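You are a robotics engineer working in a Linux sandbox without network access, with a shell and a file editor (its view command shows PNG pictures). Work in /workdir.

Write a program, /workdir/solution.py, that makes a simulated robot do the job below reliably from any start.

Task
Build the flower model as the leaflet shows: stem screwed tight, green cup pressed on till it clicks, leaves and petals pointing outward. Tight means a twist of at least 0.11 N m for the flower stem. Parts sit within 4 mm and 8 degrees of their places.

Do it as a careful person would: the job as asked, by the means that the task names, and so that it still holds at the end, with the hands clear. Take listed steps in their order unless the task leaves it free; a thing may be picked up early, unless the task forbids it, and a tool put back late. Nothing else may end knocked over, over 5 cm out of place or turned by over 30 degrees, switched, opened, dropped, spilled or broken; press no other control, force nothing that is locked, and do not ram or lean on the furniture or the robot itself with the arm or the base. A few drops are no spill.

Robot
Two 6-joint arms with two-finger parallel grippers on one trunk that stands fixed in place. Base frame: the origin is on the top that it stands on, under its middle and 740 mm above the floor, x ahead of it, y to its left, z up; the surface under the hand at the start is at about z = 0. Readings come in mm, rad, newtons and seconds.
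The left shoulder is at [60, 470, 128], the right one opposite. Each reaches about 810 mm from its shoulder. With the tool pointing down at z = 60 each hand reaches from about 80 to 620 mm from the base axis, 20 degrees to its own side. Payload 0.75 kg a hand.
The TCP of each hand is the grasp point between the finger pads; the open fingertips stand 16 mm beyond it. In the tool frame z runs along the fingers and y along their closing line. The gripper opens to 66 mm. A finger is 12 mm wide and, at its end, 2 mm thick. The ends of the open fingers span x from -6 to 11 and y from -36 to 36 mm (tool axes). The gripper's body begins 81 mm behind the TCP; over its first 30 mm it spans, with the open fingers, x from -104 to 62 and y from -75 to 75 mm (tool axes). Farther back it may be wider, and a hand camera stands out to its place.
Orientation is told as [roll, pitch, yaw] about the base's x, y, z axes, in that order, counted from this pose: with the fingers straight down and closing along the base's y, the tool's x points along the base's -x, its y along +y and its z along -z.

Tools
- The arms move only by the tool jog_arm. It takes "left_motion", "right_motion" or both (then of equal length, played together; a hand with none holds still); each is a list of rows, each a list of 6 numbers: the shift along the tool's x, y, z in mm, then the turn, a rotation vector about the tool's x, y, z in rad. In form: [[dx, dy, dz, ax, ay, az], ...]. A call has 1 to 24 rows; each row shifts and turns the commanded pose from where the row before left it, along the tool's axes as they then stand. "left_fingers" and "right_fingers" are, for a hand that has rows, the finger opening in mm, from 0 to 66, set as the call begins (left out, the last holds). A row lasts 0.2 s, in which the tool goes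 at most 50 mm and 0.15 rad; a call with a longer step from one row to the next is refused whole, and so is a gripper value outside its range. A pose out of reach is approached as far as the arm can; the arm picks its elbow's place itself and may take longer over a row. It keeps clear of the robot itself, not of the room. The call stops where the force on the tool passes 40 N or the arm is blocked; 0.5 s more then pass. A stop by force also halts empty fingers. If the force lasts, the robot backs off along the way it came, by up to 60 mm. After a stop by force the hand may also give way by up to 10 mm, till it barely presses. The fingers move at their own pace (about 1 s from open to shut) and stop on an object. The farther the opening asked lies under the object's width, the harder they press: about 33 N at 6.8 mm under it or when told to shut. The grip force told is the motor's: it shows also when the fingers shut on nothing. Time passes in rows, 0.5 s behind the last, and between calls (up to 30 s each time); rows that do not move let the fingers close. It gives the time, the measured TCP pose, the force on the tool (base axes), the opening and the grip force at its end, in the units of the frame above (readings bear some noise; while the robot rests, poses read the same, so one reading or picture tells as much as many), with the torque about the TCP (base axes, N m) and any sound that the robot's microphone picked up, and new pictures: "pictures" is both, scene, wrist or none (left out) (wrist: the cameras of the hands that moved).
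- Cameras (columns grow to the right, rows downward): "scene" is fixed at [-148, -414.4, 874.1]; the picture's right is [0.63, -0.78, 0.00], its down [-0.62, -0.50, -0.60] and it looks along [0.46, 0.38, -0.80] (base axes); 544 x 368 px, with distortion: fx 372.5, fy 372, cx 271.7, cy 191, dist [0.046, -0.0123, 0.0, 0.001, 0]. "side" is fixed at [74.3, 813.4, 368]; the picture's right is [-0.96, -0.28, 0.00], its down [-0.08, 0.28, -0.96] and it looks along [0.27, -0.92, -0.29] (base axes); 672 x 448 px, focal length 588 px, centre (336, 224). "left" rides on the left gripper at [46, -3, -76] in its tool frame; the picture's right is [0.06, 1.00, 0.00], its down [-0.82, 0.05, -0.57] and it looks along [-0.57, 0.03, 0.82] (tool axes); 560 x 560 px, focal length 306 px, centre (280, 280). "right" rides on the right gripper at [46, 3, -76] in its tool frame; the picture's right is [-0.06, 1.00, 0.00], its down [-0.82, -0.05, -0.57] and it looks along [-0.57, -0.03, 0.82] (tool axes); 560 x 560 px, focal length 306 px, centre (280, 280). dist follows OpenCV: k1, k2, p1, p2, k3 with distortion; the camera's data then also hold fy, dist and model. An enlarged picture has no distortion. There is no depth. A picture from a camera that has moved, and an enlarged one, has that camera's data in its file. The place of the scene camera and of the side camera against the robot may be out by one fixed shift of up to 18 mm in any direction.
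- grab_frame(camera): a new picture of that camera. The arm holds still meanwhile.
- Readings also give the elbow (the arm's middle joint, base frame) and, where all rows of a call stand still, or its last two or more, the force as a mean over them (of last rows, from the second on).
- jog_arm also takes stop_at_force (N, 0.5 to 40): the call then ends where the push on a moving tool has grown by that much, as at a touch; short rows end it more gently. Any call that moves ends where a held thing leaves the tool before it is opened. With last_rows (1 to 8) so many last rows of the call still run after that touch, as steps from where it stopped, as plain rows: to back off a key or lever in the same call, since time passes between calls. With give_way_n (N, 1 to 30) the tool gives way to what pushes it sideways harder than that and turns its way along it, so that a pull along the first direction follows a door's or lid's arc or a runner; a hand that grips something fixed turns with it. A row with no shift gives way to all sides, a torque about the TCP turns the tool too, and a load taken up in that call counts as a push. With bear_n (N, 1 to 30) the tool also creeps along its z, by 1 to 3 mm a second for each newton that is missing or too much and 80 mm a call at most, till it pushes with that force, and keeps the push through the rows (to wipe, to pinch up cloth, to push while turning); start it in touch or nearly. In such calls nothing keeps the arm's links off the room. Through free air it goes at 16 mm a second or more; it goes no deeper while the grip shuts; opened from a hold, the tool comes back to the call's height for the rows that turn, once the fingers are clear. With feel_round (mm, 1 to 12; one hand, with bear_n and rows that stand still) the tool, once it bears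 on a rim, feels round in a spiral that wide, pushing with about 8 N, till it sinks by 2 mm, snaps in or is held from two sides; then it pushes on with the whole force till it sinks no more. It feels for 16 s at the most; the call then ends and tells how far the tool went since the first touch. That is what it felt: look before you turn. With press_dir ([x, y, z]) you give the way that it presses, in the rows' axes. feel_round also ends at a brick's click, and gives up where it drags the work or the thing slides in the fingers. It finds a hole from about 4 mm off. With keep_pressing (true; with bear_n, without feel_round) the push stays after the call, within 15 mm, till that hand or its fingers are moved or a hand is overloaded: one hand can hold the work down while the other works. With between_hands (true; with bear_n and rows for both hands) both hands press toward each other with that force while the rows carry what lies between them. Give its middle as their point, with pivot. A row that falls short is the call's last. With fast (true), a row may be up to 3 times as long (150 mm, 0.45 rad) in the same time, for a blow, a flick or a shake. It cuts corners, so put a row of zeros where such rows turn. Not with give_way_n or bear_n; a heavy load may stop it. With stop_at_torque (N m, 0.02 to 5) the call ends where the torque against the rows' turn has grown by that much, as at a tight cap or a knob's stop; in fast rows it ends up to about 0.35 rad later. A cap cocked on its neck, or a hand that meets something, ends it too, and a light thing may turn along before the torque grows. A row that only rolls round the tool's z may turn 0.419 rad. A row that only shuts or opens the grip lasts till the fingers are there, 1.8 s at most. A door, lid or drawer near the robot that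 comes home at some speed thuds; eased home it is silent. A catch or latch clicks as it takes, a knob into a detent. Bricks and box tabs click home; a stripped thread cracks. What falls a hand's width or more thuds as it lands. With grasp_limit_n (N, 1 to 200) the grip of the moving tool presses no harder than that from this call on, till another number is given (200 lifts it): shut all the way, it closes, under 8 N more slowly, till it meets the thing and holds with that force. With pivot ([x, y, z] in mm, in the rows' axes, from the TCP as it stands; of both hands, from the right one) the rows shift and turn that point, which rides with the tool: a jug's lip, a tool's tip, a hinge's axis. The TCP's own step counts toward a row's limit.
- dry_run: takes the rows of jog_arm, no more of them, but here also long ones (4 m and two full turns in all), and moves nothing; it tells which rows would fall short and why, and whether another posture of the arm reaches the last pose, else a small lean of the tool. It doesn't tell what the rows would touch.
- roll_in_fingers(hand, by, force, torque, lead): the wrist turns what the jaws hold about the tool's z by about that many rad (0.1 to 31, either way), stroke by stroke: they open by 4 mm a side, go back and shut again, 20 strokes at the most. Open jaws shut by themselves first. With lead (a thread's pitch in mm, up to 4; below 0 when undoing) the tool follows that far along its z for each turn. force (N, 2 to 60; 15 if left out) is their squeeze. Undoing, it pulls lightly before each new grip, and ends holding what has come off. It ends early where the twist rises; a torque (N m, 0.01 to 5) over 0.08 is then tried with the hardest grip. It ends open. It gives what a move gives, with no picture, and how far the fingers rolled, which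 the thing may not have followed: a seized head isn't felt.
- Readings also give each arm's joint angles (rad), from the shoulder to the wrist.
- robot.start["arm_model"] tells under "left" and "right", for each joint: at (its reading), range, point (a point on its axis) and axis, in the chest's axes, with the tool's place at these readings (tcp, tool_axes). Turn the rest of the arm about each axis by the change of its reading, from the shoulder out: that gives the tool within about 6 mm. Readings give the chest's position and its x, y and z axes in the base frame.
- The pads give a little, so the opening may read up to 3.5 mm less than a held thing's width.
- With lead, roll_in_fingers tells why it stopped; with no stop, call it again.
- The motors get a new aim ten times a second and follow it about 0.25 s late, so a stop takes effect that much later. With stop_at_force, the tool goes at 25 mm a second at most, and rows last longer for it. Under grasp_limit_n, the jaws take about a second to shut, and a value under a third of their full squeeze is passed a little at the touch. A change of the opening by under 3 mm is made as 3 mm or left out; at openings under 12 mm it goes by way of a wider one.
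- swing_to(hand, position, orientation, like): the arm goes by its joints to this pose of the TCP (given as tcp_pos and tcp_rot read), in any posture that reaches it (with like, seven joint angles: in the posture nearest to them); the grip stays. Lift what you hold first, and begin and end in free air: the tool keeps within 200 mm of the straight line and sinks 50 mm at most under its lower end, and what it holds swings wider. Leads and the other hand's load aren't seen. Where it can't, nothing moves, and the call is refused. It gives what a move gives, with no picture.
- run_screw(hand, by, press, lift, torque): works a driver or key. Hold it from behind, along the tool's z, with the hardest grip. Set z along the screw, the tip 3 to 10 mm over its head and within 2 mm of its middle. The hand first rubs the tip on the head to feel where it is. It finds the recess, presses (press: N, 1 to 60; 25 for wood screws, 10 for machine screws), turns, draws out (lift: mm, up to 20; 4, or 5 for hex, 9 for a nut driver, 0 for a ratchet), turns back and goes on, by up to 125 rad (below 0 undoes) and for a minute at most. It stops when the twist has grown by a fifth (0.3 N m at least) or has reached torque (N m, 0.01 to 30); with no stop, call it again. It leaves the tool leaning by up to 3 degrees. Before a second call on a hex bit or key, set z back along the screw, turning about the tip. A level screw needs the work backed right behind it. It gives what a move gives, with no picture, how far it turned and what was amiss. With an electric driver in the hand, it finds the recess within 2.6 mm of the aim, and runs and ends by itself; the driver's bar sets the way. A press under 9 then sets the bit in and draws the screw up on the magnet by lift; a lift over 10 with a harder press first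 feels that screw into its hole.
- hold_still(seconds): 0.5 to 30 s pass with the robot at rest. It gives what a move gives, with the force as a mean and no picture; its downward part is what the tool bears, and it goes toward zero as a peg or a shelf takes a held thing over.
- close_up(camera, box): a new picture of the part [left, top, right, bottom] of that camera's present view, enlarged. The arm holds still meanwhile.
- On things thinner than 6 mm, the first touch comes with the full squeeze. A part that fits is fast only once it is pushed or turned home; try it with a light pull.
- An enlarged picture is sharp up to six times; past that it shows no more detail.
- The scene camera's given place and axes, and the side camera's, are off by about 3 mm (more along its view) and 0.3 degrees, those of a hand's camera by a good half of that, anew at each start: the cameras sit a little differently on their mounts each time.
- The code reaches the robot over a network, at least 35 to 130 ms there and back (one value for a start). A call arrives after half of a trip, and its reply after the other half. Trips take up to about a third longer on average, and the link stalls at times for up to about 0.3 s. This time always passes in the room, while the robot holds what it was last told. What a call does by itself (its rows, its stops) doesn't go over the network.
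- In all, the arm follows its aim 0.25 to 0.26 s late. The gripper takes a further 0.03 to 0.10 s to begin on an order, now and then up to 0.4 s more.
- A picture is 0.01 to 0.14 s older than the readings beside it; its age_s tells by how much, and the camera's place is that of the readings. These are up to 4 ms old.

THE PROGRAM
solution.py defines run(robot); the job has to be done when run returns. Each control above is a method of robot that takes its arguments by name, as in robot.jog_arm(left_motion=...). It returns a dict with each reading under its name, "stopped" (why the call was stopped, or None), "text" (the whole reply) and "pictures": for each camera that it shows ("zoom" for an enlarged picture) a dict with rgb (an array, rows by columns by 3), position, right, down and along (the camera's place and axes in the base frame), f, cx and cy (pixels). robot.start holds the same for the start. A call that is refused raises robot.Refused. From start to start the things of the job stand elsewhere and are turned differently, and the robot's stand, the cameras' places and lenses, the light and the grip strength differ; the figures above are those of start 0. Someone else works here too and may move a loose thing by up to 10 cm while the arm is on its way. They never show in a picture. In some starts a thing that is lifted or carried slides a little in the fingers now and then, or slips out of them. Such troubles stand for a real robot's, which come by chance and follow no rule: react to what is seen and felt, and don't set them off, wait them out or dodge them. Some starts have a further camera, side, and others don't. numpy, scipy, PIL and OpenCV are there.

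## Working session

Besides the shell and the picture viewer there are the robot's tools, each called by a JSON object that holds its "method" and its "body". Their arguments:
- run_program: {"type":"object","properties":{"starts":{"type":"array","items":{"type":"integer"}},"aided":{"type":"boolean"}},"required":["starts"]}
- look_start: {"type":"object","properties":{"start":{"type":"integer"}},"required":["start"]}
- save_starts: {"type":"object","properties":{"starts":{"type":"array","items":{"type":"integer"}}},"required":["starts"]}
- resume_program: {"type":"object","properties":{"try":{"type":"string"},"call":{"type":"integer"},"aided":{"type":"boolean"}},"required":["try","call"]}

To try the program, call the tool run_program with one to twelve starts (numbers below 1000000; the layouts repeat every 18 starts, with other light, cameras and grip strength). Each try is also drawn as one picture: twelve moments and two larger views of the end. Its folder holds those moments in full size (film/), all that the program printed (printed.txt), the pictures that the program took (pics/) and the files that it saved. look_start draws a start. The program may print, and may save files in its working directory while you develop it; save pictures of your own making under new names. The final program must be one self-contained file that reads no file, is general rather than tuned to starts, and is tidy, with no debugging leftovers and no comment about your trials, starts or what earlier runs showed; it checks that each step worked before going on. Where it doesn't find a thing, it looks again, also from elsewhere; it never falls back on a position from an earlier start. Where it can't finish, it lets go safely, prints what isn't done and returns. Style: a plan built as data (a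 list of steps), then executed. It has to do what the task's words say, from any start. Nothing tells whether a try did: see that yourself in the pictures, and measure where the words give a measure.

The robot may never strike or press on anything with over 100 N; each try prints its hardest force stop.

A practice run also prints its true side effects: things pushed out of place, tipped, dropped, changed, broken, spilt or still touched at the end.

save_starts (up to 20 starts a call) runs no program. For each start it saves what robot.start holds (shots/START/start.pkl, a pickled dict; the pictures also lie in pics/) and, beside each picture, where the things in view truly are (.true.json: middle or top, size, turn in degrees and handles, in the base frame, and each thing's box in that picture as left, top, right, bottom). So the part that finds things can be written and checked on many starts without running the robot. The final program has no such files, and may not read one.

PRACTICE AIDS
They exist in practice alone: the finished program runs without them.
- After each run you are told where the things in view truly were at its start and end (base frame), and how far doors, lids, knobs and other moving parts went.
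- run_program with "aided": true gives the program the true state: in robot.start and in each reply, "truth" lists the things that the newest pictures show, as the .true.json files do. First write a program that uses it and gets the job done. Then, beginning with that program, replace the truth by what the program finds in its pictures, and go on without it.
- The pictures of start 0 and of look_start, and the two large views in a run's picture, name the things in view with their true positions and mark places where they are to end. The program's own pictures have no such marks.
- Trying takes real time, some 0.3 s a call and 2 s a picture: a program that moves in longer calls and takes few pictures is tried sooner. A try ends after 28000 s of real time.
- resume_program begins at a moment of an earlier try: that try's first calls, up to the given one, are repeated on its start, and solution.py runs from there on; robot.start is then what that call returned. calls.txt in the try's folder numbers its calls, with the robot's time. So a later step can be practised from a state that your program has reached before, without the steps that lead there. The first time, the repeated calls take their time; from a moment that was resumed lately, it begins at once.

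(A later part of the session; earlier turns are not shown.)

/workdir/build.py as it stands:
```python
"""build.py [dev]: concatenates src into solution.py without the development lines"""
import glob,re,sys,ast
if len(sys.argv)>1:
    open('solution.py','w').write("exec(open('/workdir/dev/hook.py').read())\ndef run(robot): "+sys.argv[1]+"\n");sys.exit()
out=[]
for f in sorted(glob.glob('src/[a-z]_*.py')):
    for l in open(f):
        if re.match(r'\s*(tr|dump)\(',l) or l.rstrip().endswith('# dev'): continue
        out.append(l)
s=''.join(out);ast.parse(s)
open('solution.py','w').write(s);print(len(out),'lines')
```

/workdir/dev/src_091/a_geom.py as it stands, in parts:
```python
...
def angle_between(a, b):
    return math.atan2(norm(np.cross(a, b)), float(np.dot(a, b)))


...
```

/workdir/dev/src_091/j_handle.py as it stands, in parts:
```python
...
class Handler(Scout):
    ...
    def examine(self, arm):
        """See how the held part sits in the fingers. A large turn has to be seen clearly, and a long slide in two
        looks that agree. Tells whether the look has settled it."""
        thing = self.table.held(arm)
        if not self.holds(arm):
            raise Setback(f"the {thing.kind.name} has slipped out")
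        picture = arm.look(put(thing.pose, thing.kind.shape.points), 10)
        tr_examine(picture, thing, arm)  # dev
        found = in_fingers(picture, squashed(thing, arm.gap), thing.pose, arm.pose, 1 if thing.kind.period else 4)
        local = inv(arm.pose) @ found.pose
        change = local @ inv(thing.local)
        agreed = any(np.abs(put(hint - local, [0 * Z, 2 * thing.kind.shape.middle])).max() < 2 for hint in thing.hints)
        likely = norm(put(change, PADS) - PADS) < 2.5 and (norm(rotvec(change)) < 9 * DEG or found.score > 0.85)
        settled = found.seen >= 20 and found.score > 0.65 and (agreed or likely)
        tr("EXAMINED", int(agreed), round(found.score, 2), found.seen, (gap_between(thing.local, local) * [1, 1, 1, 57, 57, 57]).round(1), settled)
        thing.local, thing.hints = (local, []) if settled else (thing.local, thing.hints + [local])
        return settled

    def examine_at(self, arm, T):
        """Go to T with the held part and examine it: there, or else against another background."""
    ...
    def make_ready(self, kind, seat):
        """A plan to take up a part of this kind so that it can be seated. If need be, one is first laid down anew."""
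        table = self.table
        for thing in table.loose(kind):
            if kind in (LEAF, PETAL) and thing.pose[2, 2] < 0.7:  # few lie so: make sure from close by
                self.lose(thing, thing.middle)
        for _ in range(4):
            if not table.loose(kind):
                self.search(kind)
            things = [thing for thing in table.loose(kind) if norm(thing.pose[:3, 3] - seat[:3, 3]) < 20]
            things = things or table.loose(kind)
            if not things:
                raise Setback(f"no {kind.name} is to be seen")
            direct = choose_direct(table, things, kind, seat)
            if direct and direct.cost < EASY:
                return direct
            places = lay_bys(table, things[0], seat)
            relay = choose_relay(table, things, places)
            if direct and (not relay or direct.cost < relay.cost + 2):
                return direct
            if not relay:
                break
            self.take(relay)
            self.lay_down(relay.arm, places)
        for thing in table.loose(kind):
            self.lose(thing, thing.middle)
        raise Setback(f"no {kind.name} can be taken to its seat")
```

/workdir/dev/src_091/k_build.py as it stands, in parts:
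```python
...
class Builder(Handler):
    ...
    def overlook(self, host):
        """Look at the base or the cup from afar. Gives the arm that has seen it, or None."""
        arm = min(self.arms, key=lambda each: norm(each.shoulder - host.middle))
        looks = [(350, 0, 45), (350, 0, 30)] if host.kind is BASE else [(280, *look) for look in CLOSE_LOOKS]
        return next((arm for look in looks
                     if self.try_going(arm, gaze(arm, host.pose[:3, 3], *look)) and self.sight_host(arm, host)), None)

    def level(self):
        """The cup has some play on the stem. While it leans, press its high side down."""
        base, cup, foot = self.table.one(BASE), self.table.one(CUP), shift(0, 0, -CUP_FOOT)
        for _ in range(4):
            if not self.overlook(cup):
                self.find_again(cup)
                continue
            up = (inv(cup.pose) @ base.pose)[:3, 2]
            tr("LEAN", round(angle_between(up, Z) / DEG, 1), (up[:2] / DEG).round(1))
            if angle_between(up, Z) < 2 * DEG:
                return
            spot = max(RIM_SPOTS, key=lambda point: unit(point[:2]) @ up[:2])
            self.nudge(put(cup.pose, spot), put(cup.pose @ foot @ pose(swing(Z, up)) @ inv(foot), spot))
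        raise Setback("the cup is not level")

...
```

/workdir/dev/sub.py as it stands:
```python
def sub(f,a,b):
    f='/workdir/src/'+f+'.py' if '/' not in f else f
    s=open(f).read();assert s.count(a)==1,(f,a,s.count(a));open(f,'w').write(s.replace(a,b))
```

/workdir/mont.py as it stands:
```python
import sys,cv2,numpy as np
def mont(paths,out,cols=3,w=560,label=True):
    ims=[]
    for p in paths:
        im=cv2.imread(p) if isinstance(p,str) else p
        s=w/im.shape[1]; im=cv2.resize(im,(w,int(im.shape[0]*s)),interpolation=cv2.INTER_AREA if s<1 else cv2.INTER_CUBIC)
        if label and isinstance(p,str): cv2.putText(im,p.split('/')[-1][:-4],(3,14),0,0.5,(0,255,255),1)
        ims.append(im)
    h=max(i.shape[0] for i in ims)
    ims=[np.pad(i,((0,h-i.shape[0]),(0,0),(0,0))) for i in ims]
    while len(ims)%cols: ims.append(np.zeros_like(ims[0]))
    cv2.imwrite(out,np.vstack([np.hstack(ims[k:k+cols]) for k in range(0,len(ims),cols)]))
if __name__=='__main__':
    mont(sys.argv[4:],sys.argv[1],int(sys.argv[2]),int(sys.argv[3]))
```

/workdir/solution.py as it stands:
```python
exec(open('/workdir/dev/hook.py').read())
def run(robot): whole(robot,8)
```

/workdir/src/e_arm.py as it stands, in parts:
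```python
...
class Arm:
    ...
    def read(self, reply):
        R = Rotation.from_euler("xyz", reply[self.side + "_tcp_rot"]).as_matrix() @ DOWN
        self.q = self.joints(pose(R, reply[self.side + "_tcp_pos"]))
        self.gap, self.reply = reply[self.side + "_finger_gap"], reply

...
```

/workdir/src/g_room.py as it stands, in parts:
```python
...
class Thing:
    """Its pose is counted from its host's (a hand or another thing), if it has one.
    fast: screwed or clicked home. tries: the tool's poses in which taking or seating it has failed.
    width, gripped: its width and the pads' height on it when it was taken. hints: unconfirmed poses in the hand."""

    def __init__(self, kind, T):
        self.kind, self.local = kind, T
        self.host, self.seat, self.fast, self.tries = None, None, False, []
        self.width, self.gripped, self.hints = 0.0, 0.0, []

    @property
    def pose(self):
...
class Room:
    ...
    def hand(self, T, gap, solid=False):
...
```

```bash
cd /workdir; sed -n 366,400p runs/091_start153/trace.txt | cut -c1-160; echo ...; sed -n 478,496p runs/091_start153/trace.txt | cut -c1-160
```

```text
600 over 1.2 [-0.2 -0.2 17.8]
601    lower [ 0.3 -0.  14.2] [6.5, -6.6, 4.3] 12.1
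602    bear 1 [0. 0. 0.] [ 0.2  1.  -1. ] [-4.9, 3.9, -2.8] None
603    bear 2 [-0.1 -0.4  0. ] [ 0.1  0.9 -5.5] [1.0, -1.6, 3.2] None
604    bear 3 [0. 0. 0.] [-0.   1.1 -2.9] [7.7, -7.5, 3.5] None
605    bear 3 [ 0.  -0.4  0. ] [ 0.1  0.9 -5.2] [6.1, -5.0, 2.7] None
606    bear 3 [-0.  -0.8  0. ] [ 0.   0.8 -6. ] [6.6, -4.5, 2.5] None
607    bear 4 [-0.1 -1.1  0. ] [ 0.1  0.6 -8. ] [6.5, -4.7, 2.7] None
608    bear 3 [0. 0. 0.] [ 0.6  1.1 -0.9] [7.4, -5.2, 3.6] None
608    height True slid -0.3 -0.3
612  fit spot stamen 0.03 230 [327.5 130.1 174.9] tilt 2.4 d [1.3 0.6 0.1] [ 0.  -0.1 -0.2]
612  fit spot stamen 0.09 219 [332.6 133.3 174.3] tilt 2.6 d [-0.2  3.5 -0.7] [0.2 0.1 0.1]
613  fit spot cup 0.84 140 [300.2 111.4 173.5] tilt 0.9 d [ 1.1  1.5 -0.2] [-2.4  2.   0.6]
614  fit spot stamen 0.04 235 [326.9 130.9 173.4] tilt 1.0 d [ 0.7 -1.1  0.3] [-0.1 -0.   0.1]
614  fit spot stamen 0.11 219 [333.  135.  172.3] tilt 0.8 d [-0.5  3.1 -0.7] [0.2 0.1 0.5]
614  fit spot stamen 0.12 238 [332.3 134.5 173.4] tilt 1.0 d [3.4 0.6 0.3] [-0.1 -0.  -0.4]
616  fit spot cup 0.96 132 [300.2 110.9 173.7] tilt 1.0 d [ 0.  -0.4  0.1] [-0.1  0.  -0. ]
617  fit spot stamen 0.05 221 [327.1 131.  173.2] tilt 1.0 d [ 0.6 -0.7  0.2] [-0.1 -0.   0.3]
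617  fit spot stamen 0.24 233 [335.3 132.5 175. ] tilt 1.5 d [2.6 2.7 2. ] [-0.3  0.5 -0.9]
619  fit spot cup 0.90 169 [300.3 110.5 174. ] tilt 1.0 d [ 0.1 -0.4  0.4] [0.  0.1 0. ]
620  fit spot stamen 0.07 235 [328.6 131.9 173.4] tilt 0.7 d [1.1 1.2 0.2] [ 0.3 -0.1 -0.4]
620  fit spot stamen 0.08 235 [331.4 131.5 173.3] tilt 0.7 d [ 0.  -0.1  0.1] [ 0.3 -0.1  0.2]
620  fit spot stamen 0.11 236 [330.7 135.1 173.8] tilt 0.8 d [1.4 0.5 0.7] [ 0.1 -0.1  0.4]
622  fit spot cup 0.80 184 [300.5 110.8 173.6] tilt 0.9 d [ 0.4  0.1 -0.1] [ 0.  -0.1 -0.1]
623  fit spot stamen 0.08 207 [327.6 133.2 173. ] tilt 1.0 d [-0.7  1.3 -0.1] [-0.   0.1  0.1]
623  fit spot stamen 0.12 215 [332.7 130.9 173.6] tilt 0.3 d [ 1.1 -0.1  0.4] [ 1.  -0.3  0.5]
623  fit spot stamen 0.15 197 [329.9 137.2 172.7] tilt 0.6 d [-0.7  1.4 -0.5] [0.4 0.1 1.7]
626  fit spot stamen 0.63 70 [322.3 217.3 212.2] tilt 106.7 d [ -7.5 -13.5 -15.1] [-1.8 -2.5 -3.3]
626  fit spot stamen 0.72 50 [327.4 213.6 210.7] tilt 109.1 d [ -7.3 -16.1 -11.2] [ 0.1 -0.1  3.8]
626 SETBACK the stamen is not in its seat
626 STATE setback
629  fit spot stamen 0.82 249 [262.3 -96.2  23.1] tilt 0.9 d [-3.1 -2.9 -1.8] [ 0.1 -0.6 -4.6]
632  fit spot stamen 0.89 256 [261.9 -95.9  23.1] tilt 0.5 d [-0.4  0.2  0. ] [ 0.   0.4 -2. ]
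637 TAKE stamen left cost 0.9 lean 30 off [23.6  0.6 51.1] gap 11.9
639  fit in_fingers stamen 0.63 180 [261.4 -95.4  42.9] tilt 1.2 d [ 0.3  0.8 -0. ] [ 0.9 -0.2 -0. ]
...
750    bear 2 [0.3 0.4 0. ] [-1.2 -0.9 -4.8] [3.3, 15.0, 4.5] None
751    bear 3 [0. 0. 0.] [ 0.  -0.2 -4.6] [3.9, 17.3, 3.4] None
752    bear 3 [-0.   0.1  0. ] [-0.5 -1.3 -8.6] [3.0, 16.4, 4.3] None
753    bear 3 [0. 0. 0.] [-0.1 -0.4 -0.1] [3.4, 15.7, 5.8] None
753    height True slid 0.5 0.5
757  fit spot stamen 0.92 252 [265.9 109.1 174.7] tilt 2.2 d [ 1.3 -0.9  0.8] [1.6 1.6 0.4]
757 SEATED stamen [ 1.3 -0.9  0.8  1.5  1.5  0.4]
757 STATE put in stamen 4
761  fit spot stamen 0.25 257 [314.7 215.  216.1] tilt 107.7 d [ -5.9 -12.   -3.7] [-11.6   0.7   3. ]
761  fit spot stamen 0.26 260 [314.8 215.  216.3] tilt 107.8 d [-10.2 -18.    5.7] [-11.5   0.9   4. ]
762  fit spot stamen 0.68 263 [338.9 130.1 193.8] tilt 81.0 d [-6.9  0.1  4. ] [-0.5 -9.  -5.7]
762 SETBACK the stamen is not where it was
762 STATE setback
766  fit spot stamen 0.54 188 [335.9 126.9 192.5] tilt 83.7 d [ 1.2  3.7 -2.4] [ 4.6  2.4 -4.1]
766  fit spot stamen 0.74 192 [335.8 134.2 183.7] tilt 66.5 d [ 9.2 -1.1 -5.5] [  0.3 -14.6   1.6]
768  fit spot stamen 0.86 201 [335.2 133.  184.3] tilt 66.3 d [-0.8  1.  -0.7] [ 0.1 -0.2 -1.1]
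771  fit spot stamen 0.87 205 [335.5 133.3 184.2] tilt 66.2 d [ 0.1 -0.4  0.2] [-0.  -0.1 -0.7]
774 TAKE stamen left cost 2.6 lean 37 off [24.   0.1 50.2] gap 11.9
776  fit in_fingers stamen 0.79 182 [335.1 134.6 188.3] tilt 66.0 d [-0.4 -0.4 -0.5] [-0.6  0.1  0. ]
```

```bash
cd /workdir; sed -n 352,366p runs/091_start153/trace.txt | cut -c1-160; sed -n '600,612p' runs/091_start153/calls.log | cut -c1-200; cd runs/091_start153; ls o059* o061*; python3 /workdir/mont.py /workdir/v/m153.png 3 420 $(ls o059*.jpg | tail -2) o0612_stamen.jpg o0613_cup.jpg o0617_stamen.jpg o0620_stamen.jpg
```

```text
571    bear 3 [0. 0. 0.] [-0.6 -0.6 -0.6] [6.7, 17.0, 3.8] None
571    height True slid -0.5 -0.9
575  fit spot pistil 0.82 291 [299.6 107.7 187.2] tilt 1.6 d [ 2.6 -2.2 -0.6] [ 1.4  1.5 -1.3]
575 SEATED pistil [ 2.6 -2.2 -0.6  1.4  1.5 -1.3]
575 STATE put in the pistil
580  fit spot stamen 0.93 252 [ 262.2 -137.2   23.7] tilt 0.6 d [-3.2 -3.   0.6] [-0.7 -0.   3.8]
583  fit spot stamen 0.93 255 [ 262.3 -137.1   23.5] tilt 0.7 d [ 0.   0.1 -0.3] [-0.  -0.2 -0. ]
588 TAKE stamen left cost 0.8 lean 30 off [23.3  1.7 51.6] gap 12.1
590  fit in_fingers stamen 0.85 177 [ 261.3 -137.3   39.9] tilt 2.2 d [ 1.8 -0.2  0.4] [ 0.1 -2.1  0. ]
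590 EXAMINED 0 0.85 177 [ 1.8 -0.2  0.4  0.1 -2.1  0. ] True
590 view 0.79 [0. 0. 0.]
594  fit spot cup 0.92 139 [299.  109.6 174. ] tilt 2.3 d [-1.3 -1.2  0.8] [ 2.9 -0.5  0.1]
596  fit in_fingers stamen 0.90 180 [326.4 130.9 201.8] tilt 2.3 d [-0.  -0.2  0. ] [-0.3 -0.1 -0. ]
596 EXAMINED 0 0.9 180 [-0.  -0.2  0.  -0.3 -0.1 -0. ] True
600 over 1.2 [-0.2 -0.2 17.8]
600 t=810.2 jog_arm {'left_motion': 1} pos [319.8, 140.0, 242.7] F [7.8, -6.3, 2.8] M [0.13, 0.14, -0.03] gap 12.1 30.9 | 
601 t=811.4 jog_arm {'left_motion': 3} pos [319.8, 140.2, 239.1] F [6.5, -6.6, 4.3] M [0.12, 0.08, -0.05] gap 12.1 31.2 | 
602 t=812.4 jog_arm {'left_motion': 2} pos [319.9, 140.9, 238.2] F [-4.9, 3.9, -2.8] M [-0.03, -0.12, 0.01] gap 12.1 30.4 | 
603 t=813.4 jog_arm {'left_motion': 2} pos [320.3, 140.6, 233.8] F [1.0, -1.6, 3.2] M [0.18, 0.08, -0.08] gap 12.1 31.3 | 
604 t=814.4 jog_arm {'left_motion': 2} pos [320.0, 142.0, 230.9] F [7.7, -7.5, 3.5] M [0.06, 0.09, -0.05] gap 12.1 31.0 | 
605 t=815.4 jog_arm {'left_motion': 2} pos [320.1, 141.8, 228.6] F [6.1, -5.0, 2.7] M [0.05, 0.13, -0.06] gap 12.1 30.8 | 
606 t=816.3 jog_arm {'left_motion': 2} pos [320.0, 141.7, 227.8] F [6.6, -4.5, 2.5] M [0.09, 0.15, -0.01] gap 12.1 31.0 | 
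607 t=817.1 jog_arm {'left_motion': 1} pos [320.0, 141.5, 225.8] F [6.5, -4.7, 2.7] M [0.11, 0.12, -0.03] gap 12.1 31.4 | 
608 t=817.9 jog_arm {'left_motion': 1} pos [320.6, 142.9, 224.9] F [7.4, -5.2, 3.6] M [0.12, 0.09, -0.06] gap 12.1 30.6 | 
609 t=818.7 jog_arm {'left_motion': 1} pos [320.6, 142.9, 225.0] F [7.8, -6.6, 2.1] M [0.18, 0.04, -0.04] gap 12.1 31.1 | 
610 t=819.7 jog_arm {'left_motion': 1, 'left_fingers': 31.6} pos [319.5, 142.3, 225.0] F [3.0, -3.9, 0.3] M [-0.03, -0.18, 0.06] gap 32.0 0.1 | 
611 t=821.3 jog_arm {'left_motion': 5} pos [321.5, 144.1, 260.1] F [-5.4, 5.1, -3.2] M [-0.09, -0.16, 0.09] gap 32.0 0.0 | 
612 t=None close_up {'camera': 'left', 'box': [199, 48, 370, 219]} 
o0590_stamen.jpg
o0594_cup.jpg
o0596_stamen.jpg
o0612_stamen.jpg
o0613_cup.jpg
o0614_stamen.jpg
o0616_cup.jpg
o0617_stamen.jpg
o0619_cup.jpg
```

View /workdir/v/m153.png

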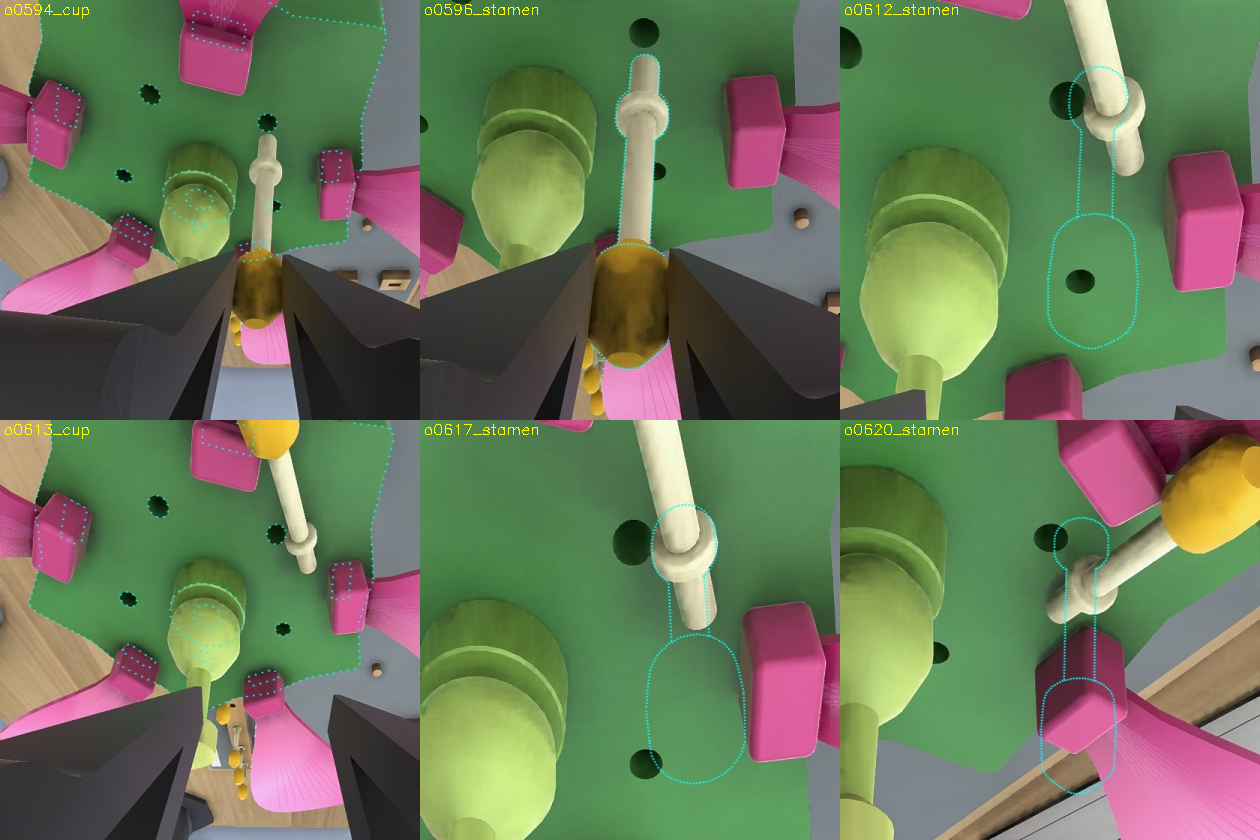

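```bash
cd /workdir; python3 - <<'E'
exec(open('dev/sub.py').read())
sub('j_handle','''        thing.local, thing.hints = (local, []) if settled else (thing.local, thing.hints + [local])
''','''        thing.local, thing.hints = (local, []) if settled else (thing.local, thing.hints + [local])
        if settled and agreed and found.score > 0.92:
            thing.gripped = put(inv(local), PADS)[2]
''')
sub('g_room',"width, gripped: its width and the pads' height on it when it was taken. hints: unconfirmed poses in the hand.","width, gripped: its width in the hand and the pads' last sure height on it. hints: unconfirmed poses in the hand.")
E
for s in 150 151 152 153 154 155 158 159 160 161 162; do echo -n "$s: "; grep -E "LEAN" runs/091_start$s/trace.txt | awk '{printf "%s ",$3}'; echo; done; ls runs/091_start161 | grep -vE '^(o0|ex|state)' 
```

```text
150: 0.9 
151: 0.6 
152: 2.2 2.2 0.8 
153: 0.8 
154: 1.8 
155: 1.1 
158: 0.8 
159: 0.8 
160: 2.8 2.9 0.8 
161: 1.8 
162: 0.4 
calls.log
calls.txt
film
film.png
pics
printed.txt
solution.py
start.pkl
trace.txt
```

```bash
cd /workdir; python3 - <<'E'
exec(open('dev/sub.py').read())
sub('k_build','''        for _ in range(4):
            if not self.overlook(cup):''','''        for limit in (1.6, 1.8, 2, 2):
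            if not self.overlook(cup):''')
sub('k_build','if angle_between(up, Z) < 2 * DEG:','if angle_between(up, Z) < limit * DEG:')
E
python3 build.py; awk 'length>120{print FILENAME": "FNR": "length}' solution.py; python3 build.py "whole(robot,8)"
```

```text
2236 lines
solution.py: 300: 126
solution.py: 332: 122
solution.py: 463: 121
solution.py: 947: 126
solution.py: 1526: 128
```

{"method": "run_program", "body": {"starts": [175,193,178,196,173,176,167,169]}}

```text
start 175: the program ran to its end; ended at 1192 s after 854 calls; force stops 0; side effects: none; picture: runs/092_start175/film.png
truly, at the start (base frame, mm): flower model base middle [269.0, 67.0, 26.0], turned -57.0 degrees; model petal middle [128.0, 280.0, 4.0], turned -149.0 degrees; model petal middle [274.0, 429.0, 15.0], turned -137.0 degrees; model petal middle [489.0, 372.0, 8.0], turned 178.0 degrees; model petal middle [291.0, 245.0, 35.0], turned -89.0 degrees; model petal middle [381.0, 247.0, 35.0], turned -89.0 degrees; model leaf middle [459.0, -257.0, 41.0], turned -89.0 degrees; model leaf middle [394.0, -258.0, 41.0], turned -89.0 degrees; model stamen middle [249.0, -114.0, 44.0], turned -89.0 degrees; model stamen middle [250.0, -156.0, 44.0], turned -89.0 degrees; model stamen middle [251.0, -198.0, 44.0], turned -89.0 degrees; model stamen middle [251.0, -240.0, 44.0], turned -89.0 degrees; model stamen middle [252.0, -282.0, 44.0], turned -89.0 degrees; model pistil middle [196.0, -65.0, 47.0], turned -143.0 degrees; flower stem middle [302.0, -149.0, 67.0], turned -89.0 degrees; sepal cup middle [396.0, -112.0, 34.0], turned -89.0 degrees
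truly, at the end (base frame, mm): flower model base middle [269.0, 66.0, 26.0], turned -57.0 degrees; model petal middle [339.0, 6.0, 184.0], turned -41.0 degrees; model petal middle [233.0, -20.0, 184.0], turned -113.0 degrees; model petal middle [177.0, 73.0, 185.0], turned 175.0 degrees; model petal middle [247.0, 155.0, 186.0], turned 103.0 degrees; model petal middle [347.0, 114.0, 185.0], turned 31.0 degrees; model leaf middle [288.0, -17.0, 50.0], turned -77.0 degrees; model leaf middle [200.0, 117.0, 50.0], turned 143.0 degrees; model stamen middle [282.0, 97.0, 195.0], turned 143.0 degrees; model stamen middle [276.0, 32.0, 194.0], turned -107.0 degrees; model stamen middle [239.0, 47.0, 194.0], turned -44.0 degrees; model stamen middle [302.0, 63.0, 195.0], turned -152.0 degrees; model stamen middle [243.0, 87.0, 195.0], turned 126.0 degrees; model pistil middle [268.0, 66.0, 214.0], turned -128.0 degrees; flower stem middle [269.0, 66.0, 91.0], turned -101.0 degrees; sepal cup middle [262.0, 62.0, 163.0], turned -59.0 degrees
put in petal 3: the left arm was stopped: stopped in row 7 (left hand): the held thing left the tool; the commanded pose is now the measured one
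The flower is built.

start 193: the program ran to its end; ended at 1157 s after 823 calls; force stops 0; side effects: none; picture: runs/092_start193/film.png
truly, at the start (base frame, mm): flower model base middle [269.0, 67.0, 26.0], turned -57.0 degrees; model petal middle [128.0, 280.0, 4.0], turned -149.0 degrees; model petal middle [274.0, 429.0, 15.0], turned -137.0 degrees; model petal middle [489.0, 372.0, 8.0], turned 178.0 degrees; model petal middle [291.0, 245.0, 35.0], turned -89.0 degrees; model petal middle [381.0, 247.0, 35.0], turned -89.0 degrees; model leaf middle [459.0, -257.0, 41.0], turned -89.0 degrees; model leaf middle [394.0, -258.0, 41.0], turned -89.0 degrees; model stamen middle [249.0, -114.0, 44.0], turned -89.0 degrees; model stamen middle [250.0, -156.0, 44.0], turned -89.0 degrees; model stamen middle [251.0, -198.0, 44.0], turned -89.0 degrees; model stamen middle [251.0, -240.0, 44.0], turned -89.0 degrees; model stamen middle [252.0, -282.0, 44.0], turned -89.0 degrees; model pistil middle [196.0, -65.0, 47.0], turned -143.0 degrees; flower stem middle [302.0, -149.0, 67.0], turned -89.0 degrees; sepal cup middle [396.0, -112.0, 34.0], turned -89.0 degrees
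truly, at the end (base frame, mm): flower model base middle [270.0, 65.0, 26.0], turned -57.0 degrees; model petal middle [345.0, 12.0, 184.0], turned -35.0 degrees; model petal middle [243.0, -24.0, 182.0], turned -107.0 degrees; model petal middle [177.0, 63.0, 184.0], turned -179.0 degrees; model petal middle [239.0, 151.0, 186.0], turned 109.0 degrees; model petal middle [343.0, 120.0, 187.0], turned 37.0 degrees; model leaf middle [288.0, -18.0, 50.0], turned -77.0 degrees; model leaf middle [202.0, 118.0, 50.0], turned 143.0 degrees; model stamen middle [242.0, 43.0, 194.0], turned -117.0 degrees; model stamen middle [280.0, 32.0, 194.0], turned -51.0 degrees; model stamen middle [242.0, 83.0, 195.0], turned 149.0 degrees; model stamen middle [303.0, 65.0, 195.0], turned -129.0 degrees; model stamen middle [279.0, 97.0, 195.0], turned 179.0 degrees; model pistil middle [269.0, 63.0, 213.0], turned -47.0 degrees; flower stem middle [270.0, 65.0, 91.0], turned -98.0 degrees; sepal cup middle [264.0, 60.0, 163.0], turned -53.0 degrees
put in stamen 1: there is no clear way for the arm
The flower is built.

start 178: the program ran to its end; ended at 1107 s after 797 calls; force stops 0; side effects: none; picture: runs/092_start178/film.png
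truly, at the start (base frame, mm): flower model base middle [256.0, 46.0, 26.0], turned 87.0 degrees; model petal middle [258.0, 398.0, 14.0], turned -45.0 degrees; model petal middle [345.0, 334.0, 35.0], turned -90.0 degrees; model petal middle [430.0, 334.0, 35.0], turned -90.0 degrees; model petal middle [300.0, 214.0, 35.0], turned -90.0 degrees; model petal middle [390.0, 214.0, 35.0], turned -90.0 degrees; model leaf middle [460.0, -290.0, 41.0], turned -90.0 degrees; model leaf middle [395.0, -290.0, 41.0], turned -90.0 degrees; model stamen middle [253.0, -145.0, 44.0], turned -90.0 degrees; model stamen middle [253.0, -187.0, 44.0], turned -90.0 degrees; model stamen middle [253.0, -229.0, 44.0], turned -90.0 degrees; model stamen middle [253.0, -271.0, 44.0], turned -90.0 degrees; model stamen middle [253.0, -313.0, 44.0], turned -90.0 degrees; model pistil middle [196.0, -188.0, 47.0], turned 141.0 degrees; flower stem middle [305.0, -180.0, 67.0], turned -90.0 degrees; sepal cup middle [400.0, -145.0, 34.0], turned -90.0 degrees
truly, at the end (base frame, mm): flower model base middle [256.0, 45.0, 26.0], turned 87.0 degrees; model petal middle [329.0, -12.0, 184.0], turned -38.0 degrees; model petal middle [231.0, 134.0, 185.0], turned 106.0 degrees; model petal middle [224.0, -41.0, 184.0], turned -110.0 degrees; model petal middle [164.0, 49.0, 184.0], turned 178.0 degrees; model petal middle [333.0, 96.0, 185.0], turned 34.0 degrees; model leaf middle [281.0, -37.0, 50.0], turned -73.0 degrees; model leaf middle [289.0, 124.0, 50.0], turned 67.0 degrees; model stamen middle [290.0, 44.0, 194.0], turned -153.0 degrees; model stamen middle [228.0, 26.0, 194.0], turned -85.0 degrees; model stamen middle [265.0, 12.0, 194.0], turned -72.0 degrees; model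 stamen middle [229.0, 66.0, 194.0], turned -146.0 degrees; model stamen middle [268.0, 77.0, 194.0], turned -168.0 degrees; model pistil middle [256.0, 44.0, 213.0], turned 148.0 degrees; flower stem middle [256.0, 45.0, 91.0], turned -72.0 degrees; sepal cup middle [250.0, 41.0, 163.0], turned -56.0 degrees
The flower is built.

start 196: the program ran to its end; ended at 1081 s after 830 calls; force stops 0; side effects: none; picture: runs/092_start196/film.png
truly, at the start (base frame, mm): flower model base middle [256.0, 46.0, 26.0], turned 87.0 degrees; model petal middle [258.0, 398.0, 14.0], turned -45.0 degrees; model petal middle [345.0, 334.0, 35.0], turned -90.0 degrees; model petal middle [430.0, 334.0, 35.0], turned -90.0 degrees; model petal middle [300.0, 214.0, 35.0], turned -90.0 degrees; model petal middle [390.0, 214.0, 35.0], turned -90.0 degrees; model leaf middle [460.0, -290.0, 41.0], turned -90.0 degrees; model leaf middle [395.0, -290.0, 41.0], turned -90.0 degrees; model stamen middle [253.0, -145.0, 44.0], turned -90.0 degrees; model stamen middle [253.0, -187.0, 44.0], turned -90.0 degrees; model stamen middle [253.0, -229.0, 44.0], turned -90.0 degrees; model stamen middle [253.0, -271.0, 44.0], turned -90.0 degrees; model stamen middle [253.0, -313.0, 44.0], turned -90.0 degrees; model pistil middle [196.0, -188.0, 47.0], turned 141.0 degrees; flower stem middle [305.0, -180.0, 67.0], turned -90.0 degrees; sepal cup middle [400.0, -145.0, 34.0], turned -90.0 degrees
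truly, at the end (base frame, mm): flower model base middle [256.0, 45.0, 26.0], turned 87.0 degrees; model petal middle [327.0, -15.0, 184.0], turned -41.0 degrees; model petal middle [165.0, 53.0, 185.0], turned 175.0 degrees; model petal middle [221.0, -40.0, 184.0], turned -113.0 degrees; model petal middle [235.0, 135.0, 185.0], turned 103.0 degrees; model petal middle [335.0, 93.0, 184.0], turned 31.0 degrees; model leaf middle [281.0, -37.0, 50.0], turned -73.0 degrees; model leaf middle [290.0, 124.0, 50.0], turned 67.0 degrees; model stamen middle [269.0, 76.0, 194.0], turned 52.0 degrees; model stamen middle [228.0, 27.0, 195.0], turned -103.0 degrees; model stamen middle [264.0, 12.0, 194.0], turned -76.0 degrees; model stamen middle [290.0, 42.0, 194.0], turned -48.0 degrees; model stamen middle [231.0, 67.0, 195.0], turned -145.0 degrees; model pistil middle [257.0, 45.0, 213.0], turned 162.0 degrees; flower stem middle [256.0, 45.0, 91.0], turned -80.0 degrees; sepal cup middle [250.0, 41.0, 163.0], turned -59.0 degrees
The flower is built.

start 173: the program ran to its end; ended at 993 s after 761 calls; force stops 0; side effects: none; picture: runs/092_start173/film.png
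truly, at the start (base frame, mm): flower model base middle [258.0, 7.0, 26.0], turned 142.0 degrees; model petal middle [213.0, 323.0, 10.0], turned -83.0 degrees; model petal middle [320.0, 287.0, 35.0], turned -89.0 degrees; model petal middle [440.0, 357.0, 8.0], turned -52.0 degrees; model petal middle [277.0, 166.0, 35.0], turned -89.0 degrees; model petal middle [367.0, 168.0, 35.0], turned -89.0 degrees; model leaf middle [446.0, -335.0, 41.0], turned -89.0 degrees; model leaf middle [381.0, -336.0, 41.0], turned -89.0 degrees; model stamen middle [237.0, -193.0, 44.0], turned -89.0 degrees; model stamen middle [238.0, -235.0, 44.0], turned -89.0 degrees; model stamen middle [238.0, -277.0, 44.0], turned -89.0 degrees; model stamen middle [239.0, -319.0, 44.0], turned -89.0 degrees; model stamen middle [240.0, -361.0, 44.0], turned -89.0 degrees; model pistil middle [185.0, -251.0, 47.0], turned 131.0 degrees; flower stem middle [289.0, -228.0, 67.0], turned -89.0 degrees; sepal cup middle [383.0, -191.0, 34.0], turned -89.0 degrees
truly, at the end (base frame, mm): flower model base middle [256.0, 7.0, 26.0], turned 138.0 degrees; model petal middle [171.0, 43.0, 183.0], turned 156.0 degrees; model petal middle [346.0, 26.0, 187.0], turned 12.0 degrees; model petal middle [302.0, -74.0, 184.0], turned -60.0 degrees; model petal middle [264.0, 98.0, 186.0], turned 84.0 degrees; model petal middle [194.0, -62.0, 182.0], turned -132.0 degrees; model leaf middle [336.0, -26.0, 50.0], turned -22.0 degrees; model leaf middle [216.0, 82.0, 50.0], turned 118.0 degrees; model stamen middle [278.0, 31.0, 195.0], turned 66.0 degrees; model stamen middle [238.0, 35.0, 195.0], turned -52.0 degrees; model stamen middle [286.0, -8.0, 195.0], turned -21.0 degrees; model stamen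 middle [252.0, -28.0, 194.0], turned -51.0 degrees; model stamen middle [222.0, -1.0, 194.0], turned -86.0 degrees; model pistil middle [255.0, 6.0, 213.0], turned -179.0 degrees; flower stem middle [256.0, 7.0, 91.0], turned -78.0 degrees; sepal cup middle [249.0, 5.0, 163.0], turned -78.0 degrees
The flower is built.

start 176: the program ran to its end; ended at 1108 s after 817 calls; force stops 0; side effects: none; picture: runs/092_start176/film.png
truly, at the start (base frame, mm): flower model base middle [354.0, 7.0, 26.0], turned -90.0 degrees; model petal middle [128.0, 319.0, 4.0], turned -95.0 degrees; model petal middle [345.0, 284.0, 35.0], turned -90.0 degrees; model petal middle [508.0, 347.0, 8.0], turned -155.0 degrees; model petal middle [300.0, 164.0, 35.0], turned -90.0 degrees; model petal middle [390.0, 164.0, 35.0], turned -90.0 degrees; model leaf middle [460.0, -340.0, 41.0], turned -90.0 degrees; model leaf middle [395.0, -340.0, 41.0], turned -90.0 degrees; model stamen middle [253.0, -195.0, 44.0], turned -90.0 degrees; model stamen middle [253.0, -237.0, 44.0], turned -90.0 degrees; model stamen middle [253.0, -279.0, 44.0], turned -90.0 degrees; model stamen middle [253.0, -321.0, 44.0], turned -90.0 degrees; model stamen middle [253.0, -363.0, 44.0], turned -90.0 degrees; model pistil middle [328.0, -386.0, 47.0], turned -83.0 degrees; flower stem middle [305.0, -230.0, 67.0], turned -90.0 degrees; sepal cup middle [400.0, -195.0, 34.0], turned -90.0 degrees
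truly, at the end (base frame, mm): flower model base middle [353.0, 8.0, 26.0], turned -90.0 degrees; model petal middle [278.0, -45.0, 186.0], turned -146.0 degrees; model petal middle [446.0, 5.0, 183.0], turned -1.0 degrees; model petal middle [380.0, -81.0, 184.0], turned -74.0 degrees; model petal middle [281.0, 63.0, 186.0], turned 143.0 degrees; model petal middle [384.0, 95.0, 184.0], turned 71.0 degrees; model leaf middle [324.0, -73.0, 50.0], turned -110.0 degrees; model leaf middle [324.0, 88.0, 50.0], turned 110.0 degrees; model stamen middle [382.0, 26.0, 194.0], turned -135.0 degrees; model stamen middle [342.0, -25.0, 194.0], turned -76.0 degrees; model stamen middle [320.0, 8.0, 195.0], turned -103.0 degrees; model stamen middle [381.0, -13.0, 194.0], turned -49.0 degrees; model stamen middle [344.0, 40.0, 194.0], turned 94.0 degrees; model pistil middle [354.0, 7.0, 213.0], turned -90.0 degrees; flower stem middle [353.0, 8.0, 91.0], turned -85.0 degrees; sepal cup middle [346.0, 8.0, 163.0], turned -92.0 degrees
The flower is built.

start 167: the program ran to its end; ended at 1017 s after 773 calls; force stops 0; side effects: none; picture: runs/092_start167/film.png
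truly, at the start (base frame, mm): flower model base middle [311.0, 26.0, 26.0], turned 9.0 degrees; model petal middle [180.0, 285.0, 8.0], turned 2.0 degrees; model petal middle [342.0, 288.0, 35.0], turned -90.0 degrees; model petal middle [482.0, 376.0, 4.0], turned 173.0 degrees; model petal middle [296.0, 168.0, 35.0], turned -90.0 degrees; model petal middle [386.0, 168.0, 35.0], turned -90.0 degrees; model leaf middle [478.0, -401.0, 7.0], turned 84.0 degrees; model leaf middle [389.0, -336.0, 41.0], turned -90.0 degrees; model stamen middle [248.0, -191.0, 44.0], turned -90.0 degrees; model stamen middle [248.0, -233.0, 44.0], turned -90.0 degrees; model stamen middle [247.0, -275.0, 44.0], turned -90.0 degrees; model stamen middle [247.0, -317.0, 44.0], turned -90.0 degrees; model stamen middle [247.0, -359.0, 44.0], turned -90.0 degrees; model pistil middle [188.0, -254.0, 47.0], turned -133.0 degrees; flower stem middle [300.0, -226.0, 67.0], turned -90.0 degrees; sepal cup middle [394.0, -191.0, 34.0], turned -90.0 degrees
truly, at the end (base frame, mm): flower model base middle [311.0, 26.0, 26.0], turned 9.0 degrees; model petal middle [377.0, -39.0, 184.0], turned -44.0 degrees; model petal middle [270.0, -57.0, 184.0], turned -116.0 degrees; model petal middle [392.0, 69.0, 185.0], turned 28.0 degrees; model petal middle [294.0, 116.0, 185.0], turned 100.0 degrees; model petal middle [220.0, 39.0, 184.0], turned 172.0 degrees; model leaf middle [395.0, 9.0, 50.0], turned -11.0 degrees; model leaf middle [236.0, -16.0, 50.0], turned -151.0 degrees; model stamen middle [326.0, 56.0, 194.0], turned -116.0 degrees; model stamen middle [286.0, 48.0, 194.0], turned -28.0 degrees; model stamen middle [344.0, 20.0, 194.0], turned 7.0 degrees; model stamen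 middle [281.0, 9.0, 194.0], turned -80.0 degrees; model stamen middle [316.0, -8.0, 194.0], turned -37.0 degrees; model pistil middle [311.0, 25.0, 213.0], turned -93.0 degrees; flower stem middle [311.0, 26.0, 91.0], turned -97.0 degrees; sepal cup middle [304.0, 22.0, 163.0], turned -62.0 degrees
set the cup on the stem: the right arm was stopped: stopped in row 9 (right hand): the held thing left the tool; the commanded pose is now the measured one
The flower is built.

start 169: the program ran to its end; ended at 991 s after 740 calls; force stops 0; side effects: none; picture: runs/092_start169/film.png
truly, at the start (base frame, mm): flower model base middle [271.0, -22.0, 26.0], turned -19.0 degrees; model petal middle [194.0, 219.0, 8.0], turned -5.0 degrees; model petal middle [345.0, 284.0, 35.0], turned -90.0 degrees; model petal middle [496.0, 319.0, 5.0], turned 106.0 degrees; model petal middle [300.0, 164.0, 35.0], turned -90.0 degrees; model petal middle [390.0, 164.0, 35.0], turned -90.0 degrees; model leaf middle [460.0, -340.0, 41.0], turned -90.0 degrees; model leaf middle [395.0, -340.0, 41.0], turned -90.0 degrees; model stamen middle [253.0, -195.0, 44.0], turned -90.0 degrees; model stamen middle [253.0, -237.0, 44.0], turned -90.0 degrees; model stamen middle [253.0, -279.0, 44.0], turned -90.0 degrees; model stamen middle [253.0, -321.0, 44.0], turned -90.0 degrees; model stamen middle [253.0, -363.0, 44.0], turned -90.0 degrees; model pistil middle [220.0, -485.0, 11.0], turned -174.0 degrees; flower stem middle [305.0, -230.0, 67.0], turned -90.0 degrees; sepal cup middle [400.0, -195.0, 34.0], turned -90.0 degrees
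truly, at the end (base frame, mm): flower model base middle [271.0, -21.0, 26.0], turned -20.0 degrees; model petal middle [295.0, -111.0, 184.0], turned -74.0 degrees; model petal middle [194.0, -73.0, 184.0], turned -146.0 degrees; model petal middle [363.0, -25.0, 185.0], turned -2.0 degrees; model petal middle [198.0, 35.0, 185.0], turned 142.0 degrees; model petal middle [302.0, 65.0, 185.0], turned 70.0 degrees; model leaf middle [185.0, -22.0, 50.0], turned -180.0 degrees; model leaf middle [337.0, -76.0, 50.0], turned -40.0 degrees; model stamen middle [259.0, -54.0, 194.0], turned -114.0 degrees; model stamen middle [236.0, -21.0, 194.0], turned -79.0 degrees; model stamen middle [299.0, -3.0, 195.0], turned -85.0 degrees; model stamen middle [297.0, -43.0, 194.0], turned -21.0 degrees; model stamen middle [261.0, 10.0, 195.0], turned -30.0 degrees; model pistil middle [271.0, -22.0, 213.0], turned 38.0 degrees; flower stem middle [271.0, -21.0, 91.0], turned -51.0 degrees; sepal cup middle [263.0, -21.0, 163.0], turned -92.0 degrees
The flower is built.
```

```bash
cd /workdir; grep -n -B8 -A16 "no clear way" runs/092_start193/trace.txt | grep -v bear | cut -c1-150; grep -B3 -A14 "SETBACK" runs/092_start167/trace.txt | grep -v bear | cut -c1-150; for s in 175 193 178 196 173 176 167 169; do echo -n "$s: "; grep -E "LEAN" runs/092_start$s/trace.txt | awk '{printf "%s ",$3}'; grep -c "leant\|out of reach" runs/092_start$s/calls.log; done
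```

```text
363-589    height True slid 0.4 0.6
364-593  fit spot pistil 1.00 148 [270.3  67.7 188.4] tilt 1.1 d [-0.9  0.5  0.4] [-0.6 -1.3 -0.3]
365-593 SEATED pistil [-0.9  0.5  0.4 -0.6 -1.3 -0.3]
366-593 STATE put in the pistil
367:595 SETBACK there is no clear way for the arm
368-595 STATE setback
369-598  fit spot stamen 0.86 278 [ 253.5 -282.4   24. ] tilt 0.0 d [ 4.2 -4.4  0.6] [0.3 0.1 0.2]
370-601  fit spot stamen 0.83 280 [ 252.6 -281.6   23.7] tilt 0.5 d [-1.   0.8 -0.3] [ 0.4  0.3 -0.7]
371-606 TAKE stamen right cost 2.7 lean 51 off [33.9  0.  40.8] gap 12.1
372-608  fit in_fingers stamen 0.79 213 [ 252.4 -281.9   42.9] tilt 1.2 d [-0.4  0.5 -0. ] [ 0.5  0.4 -0. ]
373-608  fit in_fingers stamen 0.82 211 [ 252.4 -281.8   42.9] tilt 1.5 d [-0.4  0.5 -0.1] [ 0.7  0.6 -0.2]
374-608 EXAMINED 0 0.79 213 [-0.4  0.5 -0.   0.5  0.4 -0. ] True
375-608 view 1.15 [0. 0. 0.]
376-612  fit spot cup 0.91 148 [271.4  67.4 173. ] tilt 1.3 d [-0.1 -1.3 -0.4] [ 0.9 -1.4 -0.2]
377-614  fit in_fingers stamen 0.87 211 [307.5  67.2 200.3] tilt 1.5 d [-0.2  0.1 -0.2] [0.  0.2 0. ]
378-614 EXAMINED 0 0.87 211 [-0.2  0.1 -0.2  0.   0.2  0. ] True
379-618 over 1.2 [-0.1  0.1 17.7]
380-619    lower [ 0.4 -0.5 12.9] [6.7, 9.4, 2.6] 12.1
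325 TAKE cup right cost 0.3 lean 20 off [ 4.3  0.3 19.7] gap 26.6
327  fit in_fingers cup 0.96 212 [ 415.1 -190.5   48. ] tilt 0.8 d [-0.8 -0.4 -0.8] [ 0.5  0.4 -0.2]
327 EXAMINED 0 0.96 212 [-0.8 -0.4 -0.8  0.5  0.4 -0.2] True
328 SETBACK the right arm was stopped: stopped in row 9 (right hand): the held thing left the tool; the commanded pose is now the measured one
328 STATE setback
332  fit spot cup 0.97 304 [ 415.6 -188.8   44.9] tilt 0.2 d [1.5 1.4 0.1] [ 0.1 -0.   0. ]
332 view 3.51 [-23. -44.   0.]
334  fit spot stalk 0.81 217 [322.   27.7  32. ] tilt 0.1 d [-0.3  0.1  0. ] [ 0. -0.  0.]
337  fit spot cup 1.00 287 [ 414.6 -189.5   44.7] tilt 0.1 d [-1.  -0.6 -0.2] [-0.1  0.1 -0.1]
340  fit spot cup 0.98 256 [ 414.6 -189.7   44.4] tilt 0.1 d [-0.1 -0.2 -0.3] [ 0.  -0.1 -0. ]
345 TAKE cup right cost 0.3 lean 20 off [ 4.8  0.2 19.4] gap 26.6
347  fit in_fingers cup 0.96 213 [ 414.7 -190.3   47.1] tilt 0.3 d [-0.2 -0.2 -0.4] [-0.2 -0.2 -0.1]
347 EXAMINED 0 0.96 213 [-0.2 -0.2 -0.4 -0.2 -0.2 -0.1] True
350  fit in_fingers cup 0.95 213 [319.4  28.2 200.6] tilt 0.2 d [ 0.   0.  -0.1] [-0. -0.  0.]
350 EXAMINED 0 0.95 213 [ 0.   0.  -0.1 -0.  -0.   0. ] True
354 over 1.2 [-0.1 -0.6 15.4]
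355    lower [ 0.8 -0.  10.9] [6.9, 13.3, 3.3] 26.6
175: 3.9 1.0 0
193: 1.8 1.7 0
178: 0.2 0
196: 2.2 1.8 0.5 0
173: 1.5 0
176: 2.2 0.8 0
167: 0.6 0
169: 0.7 0
```

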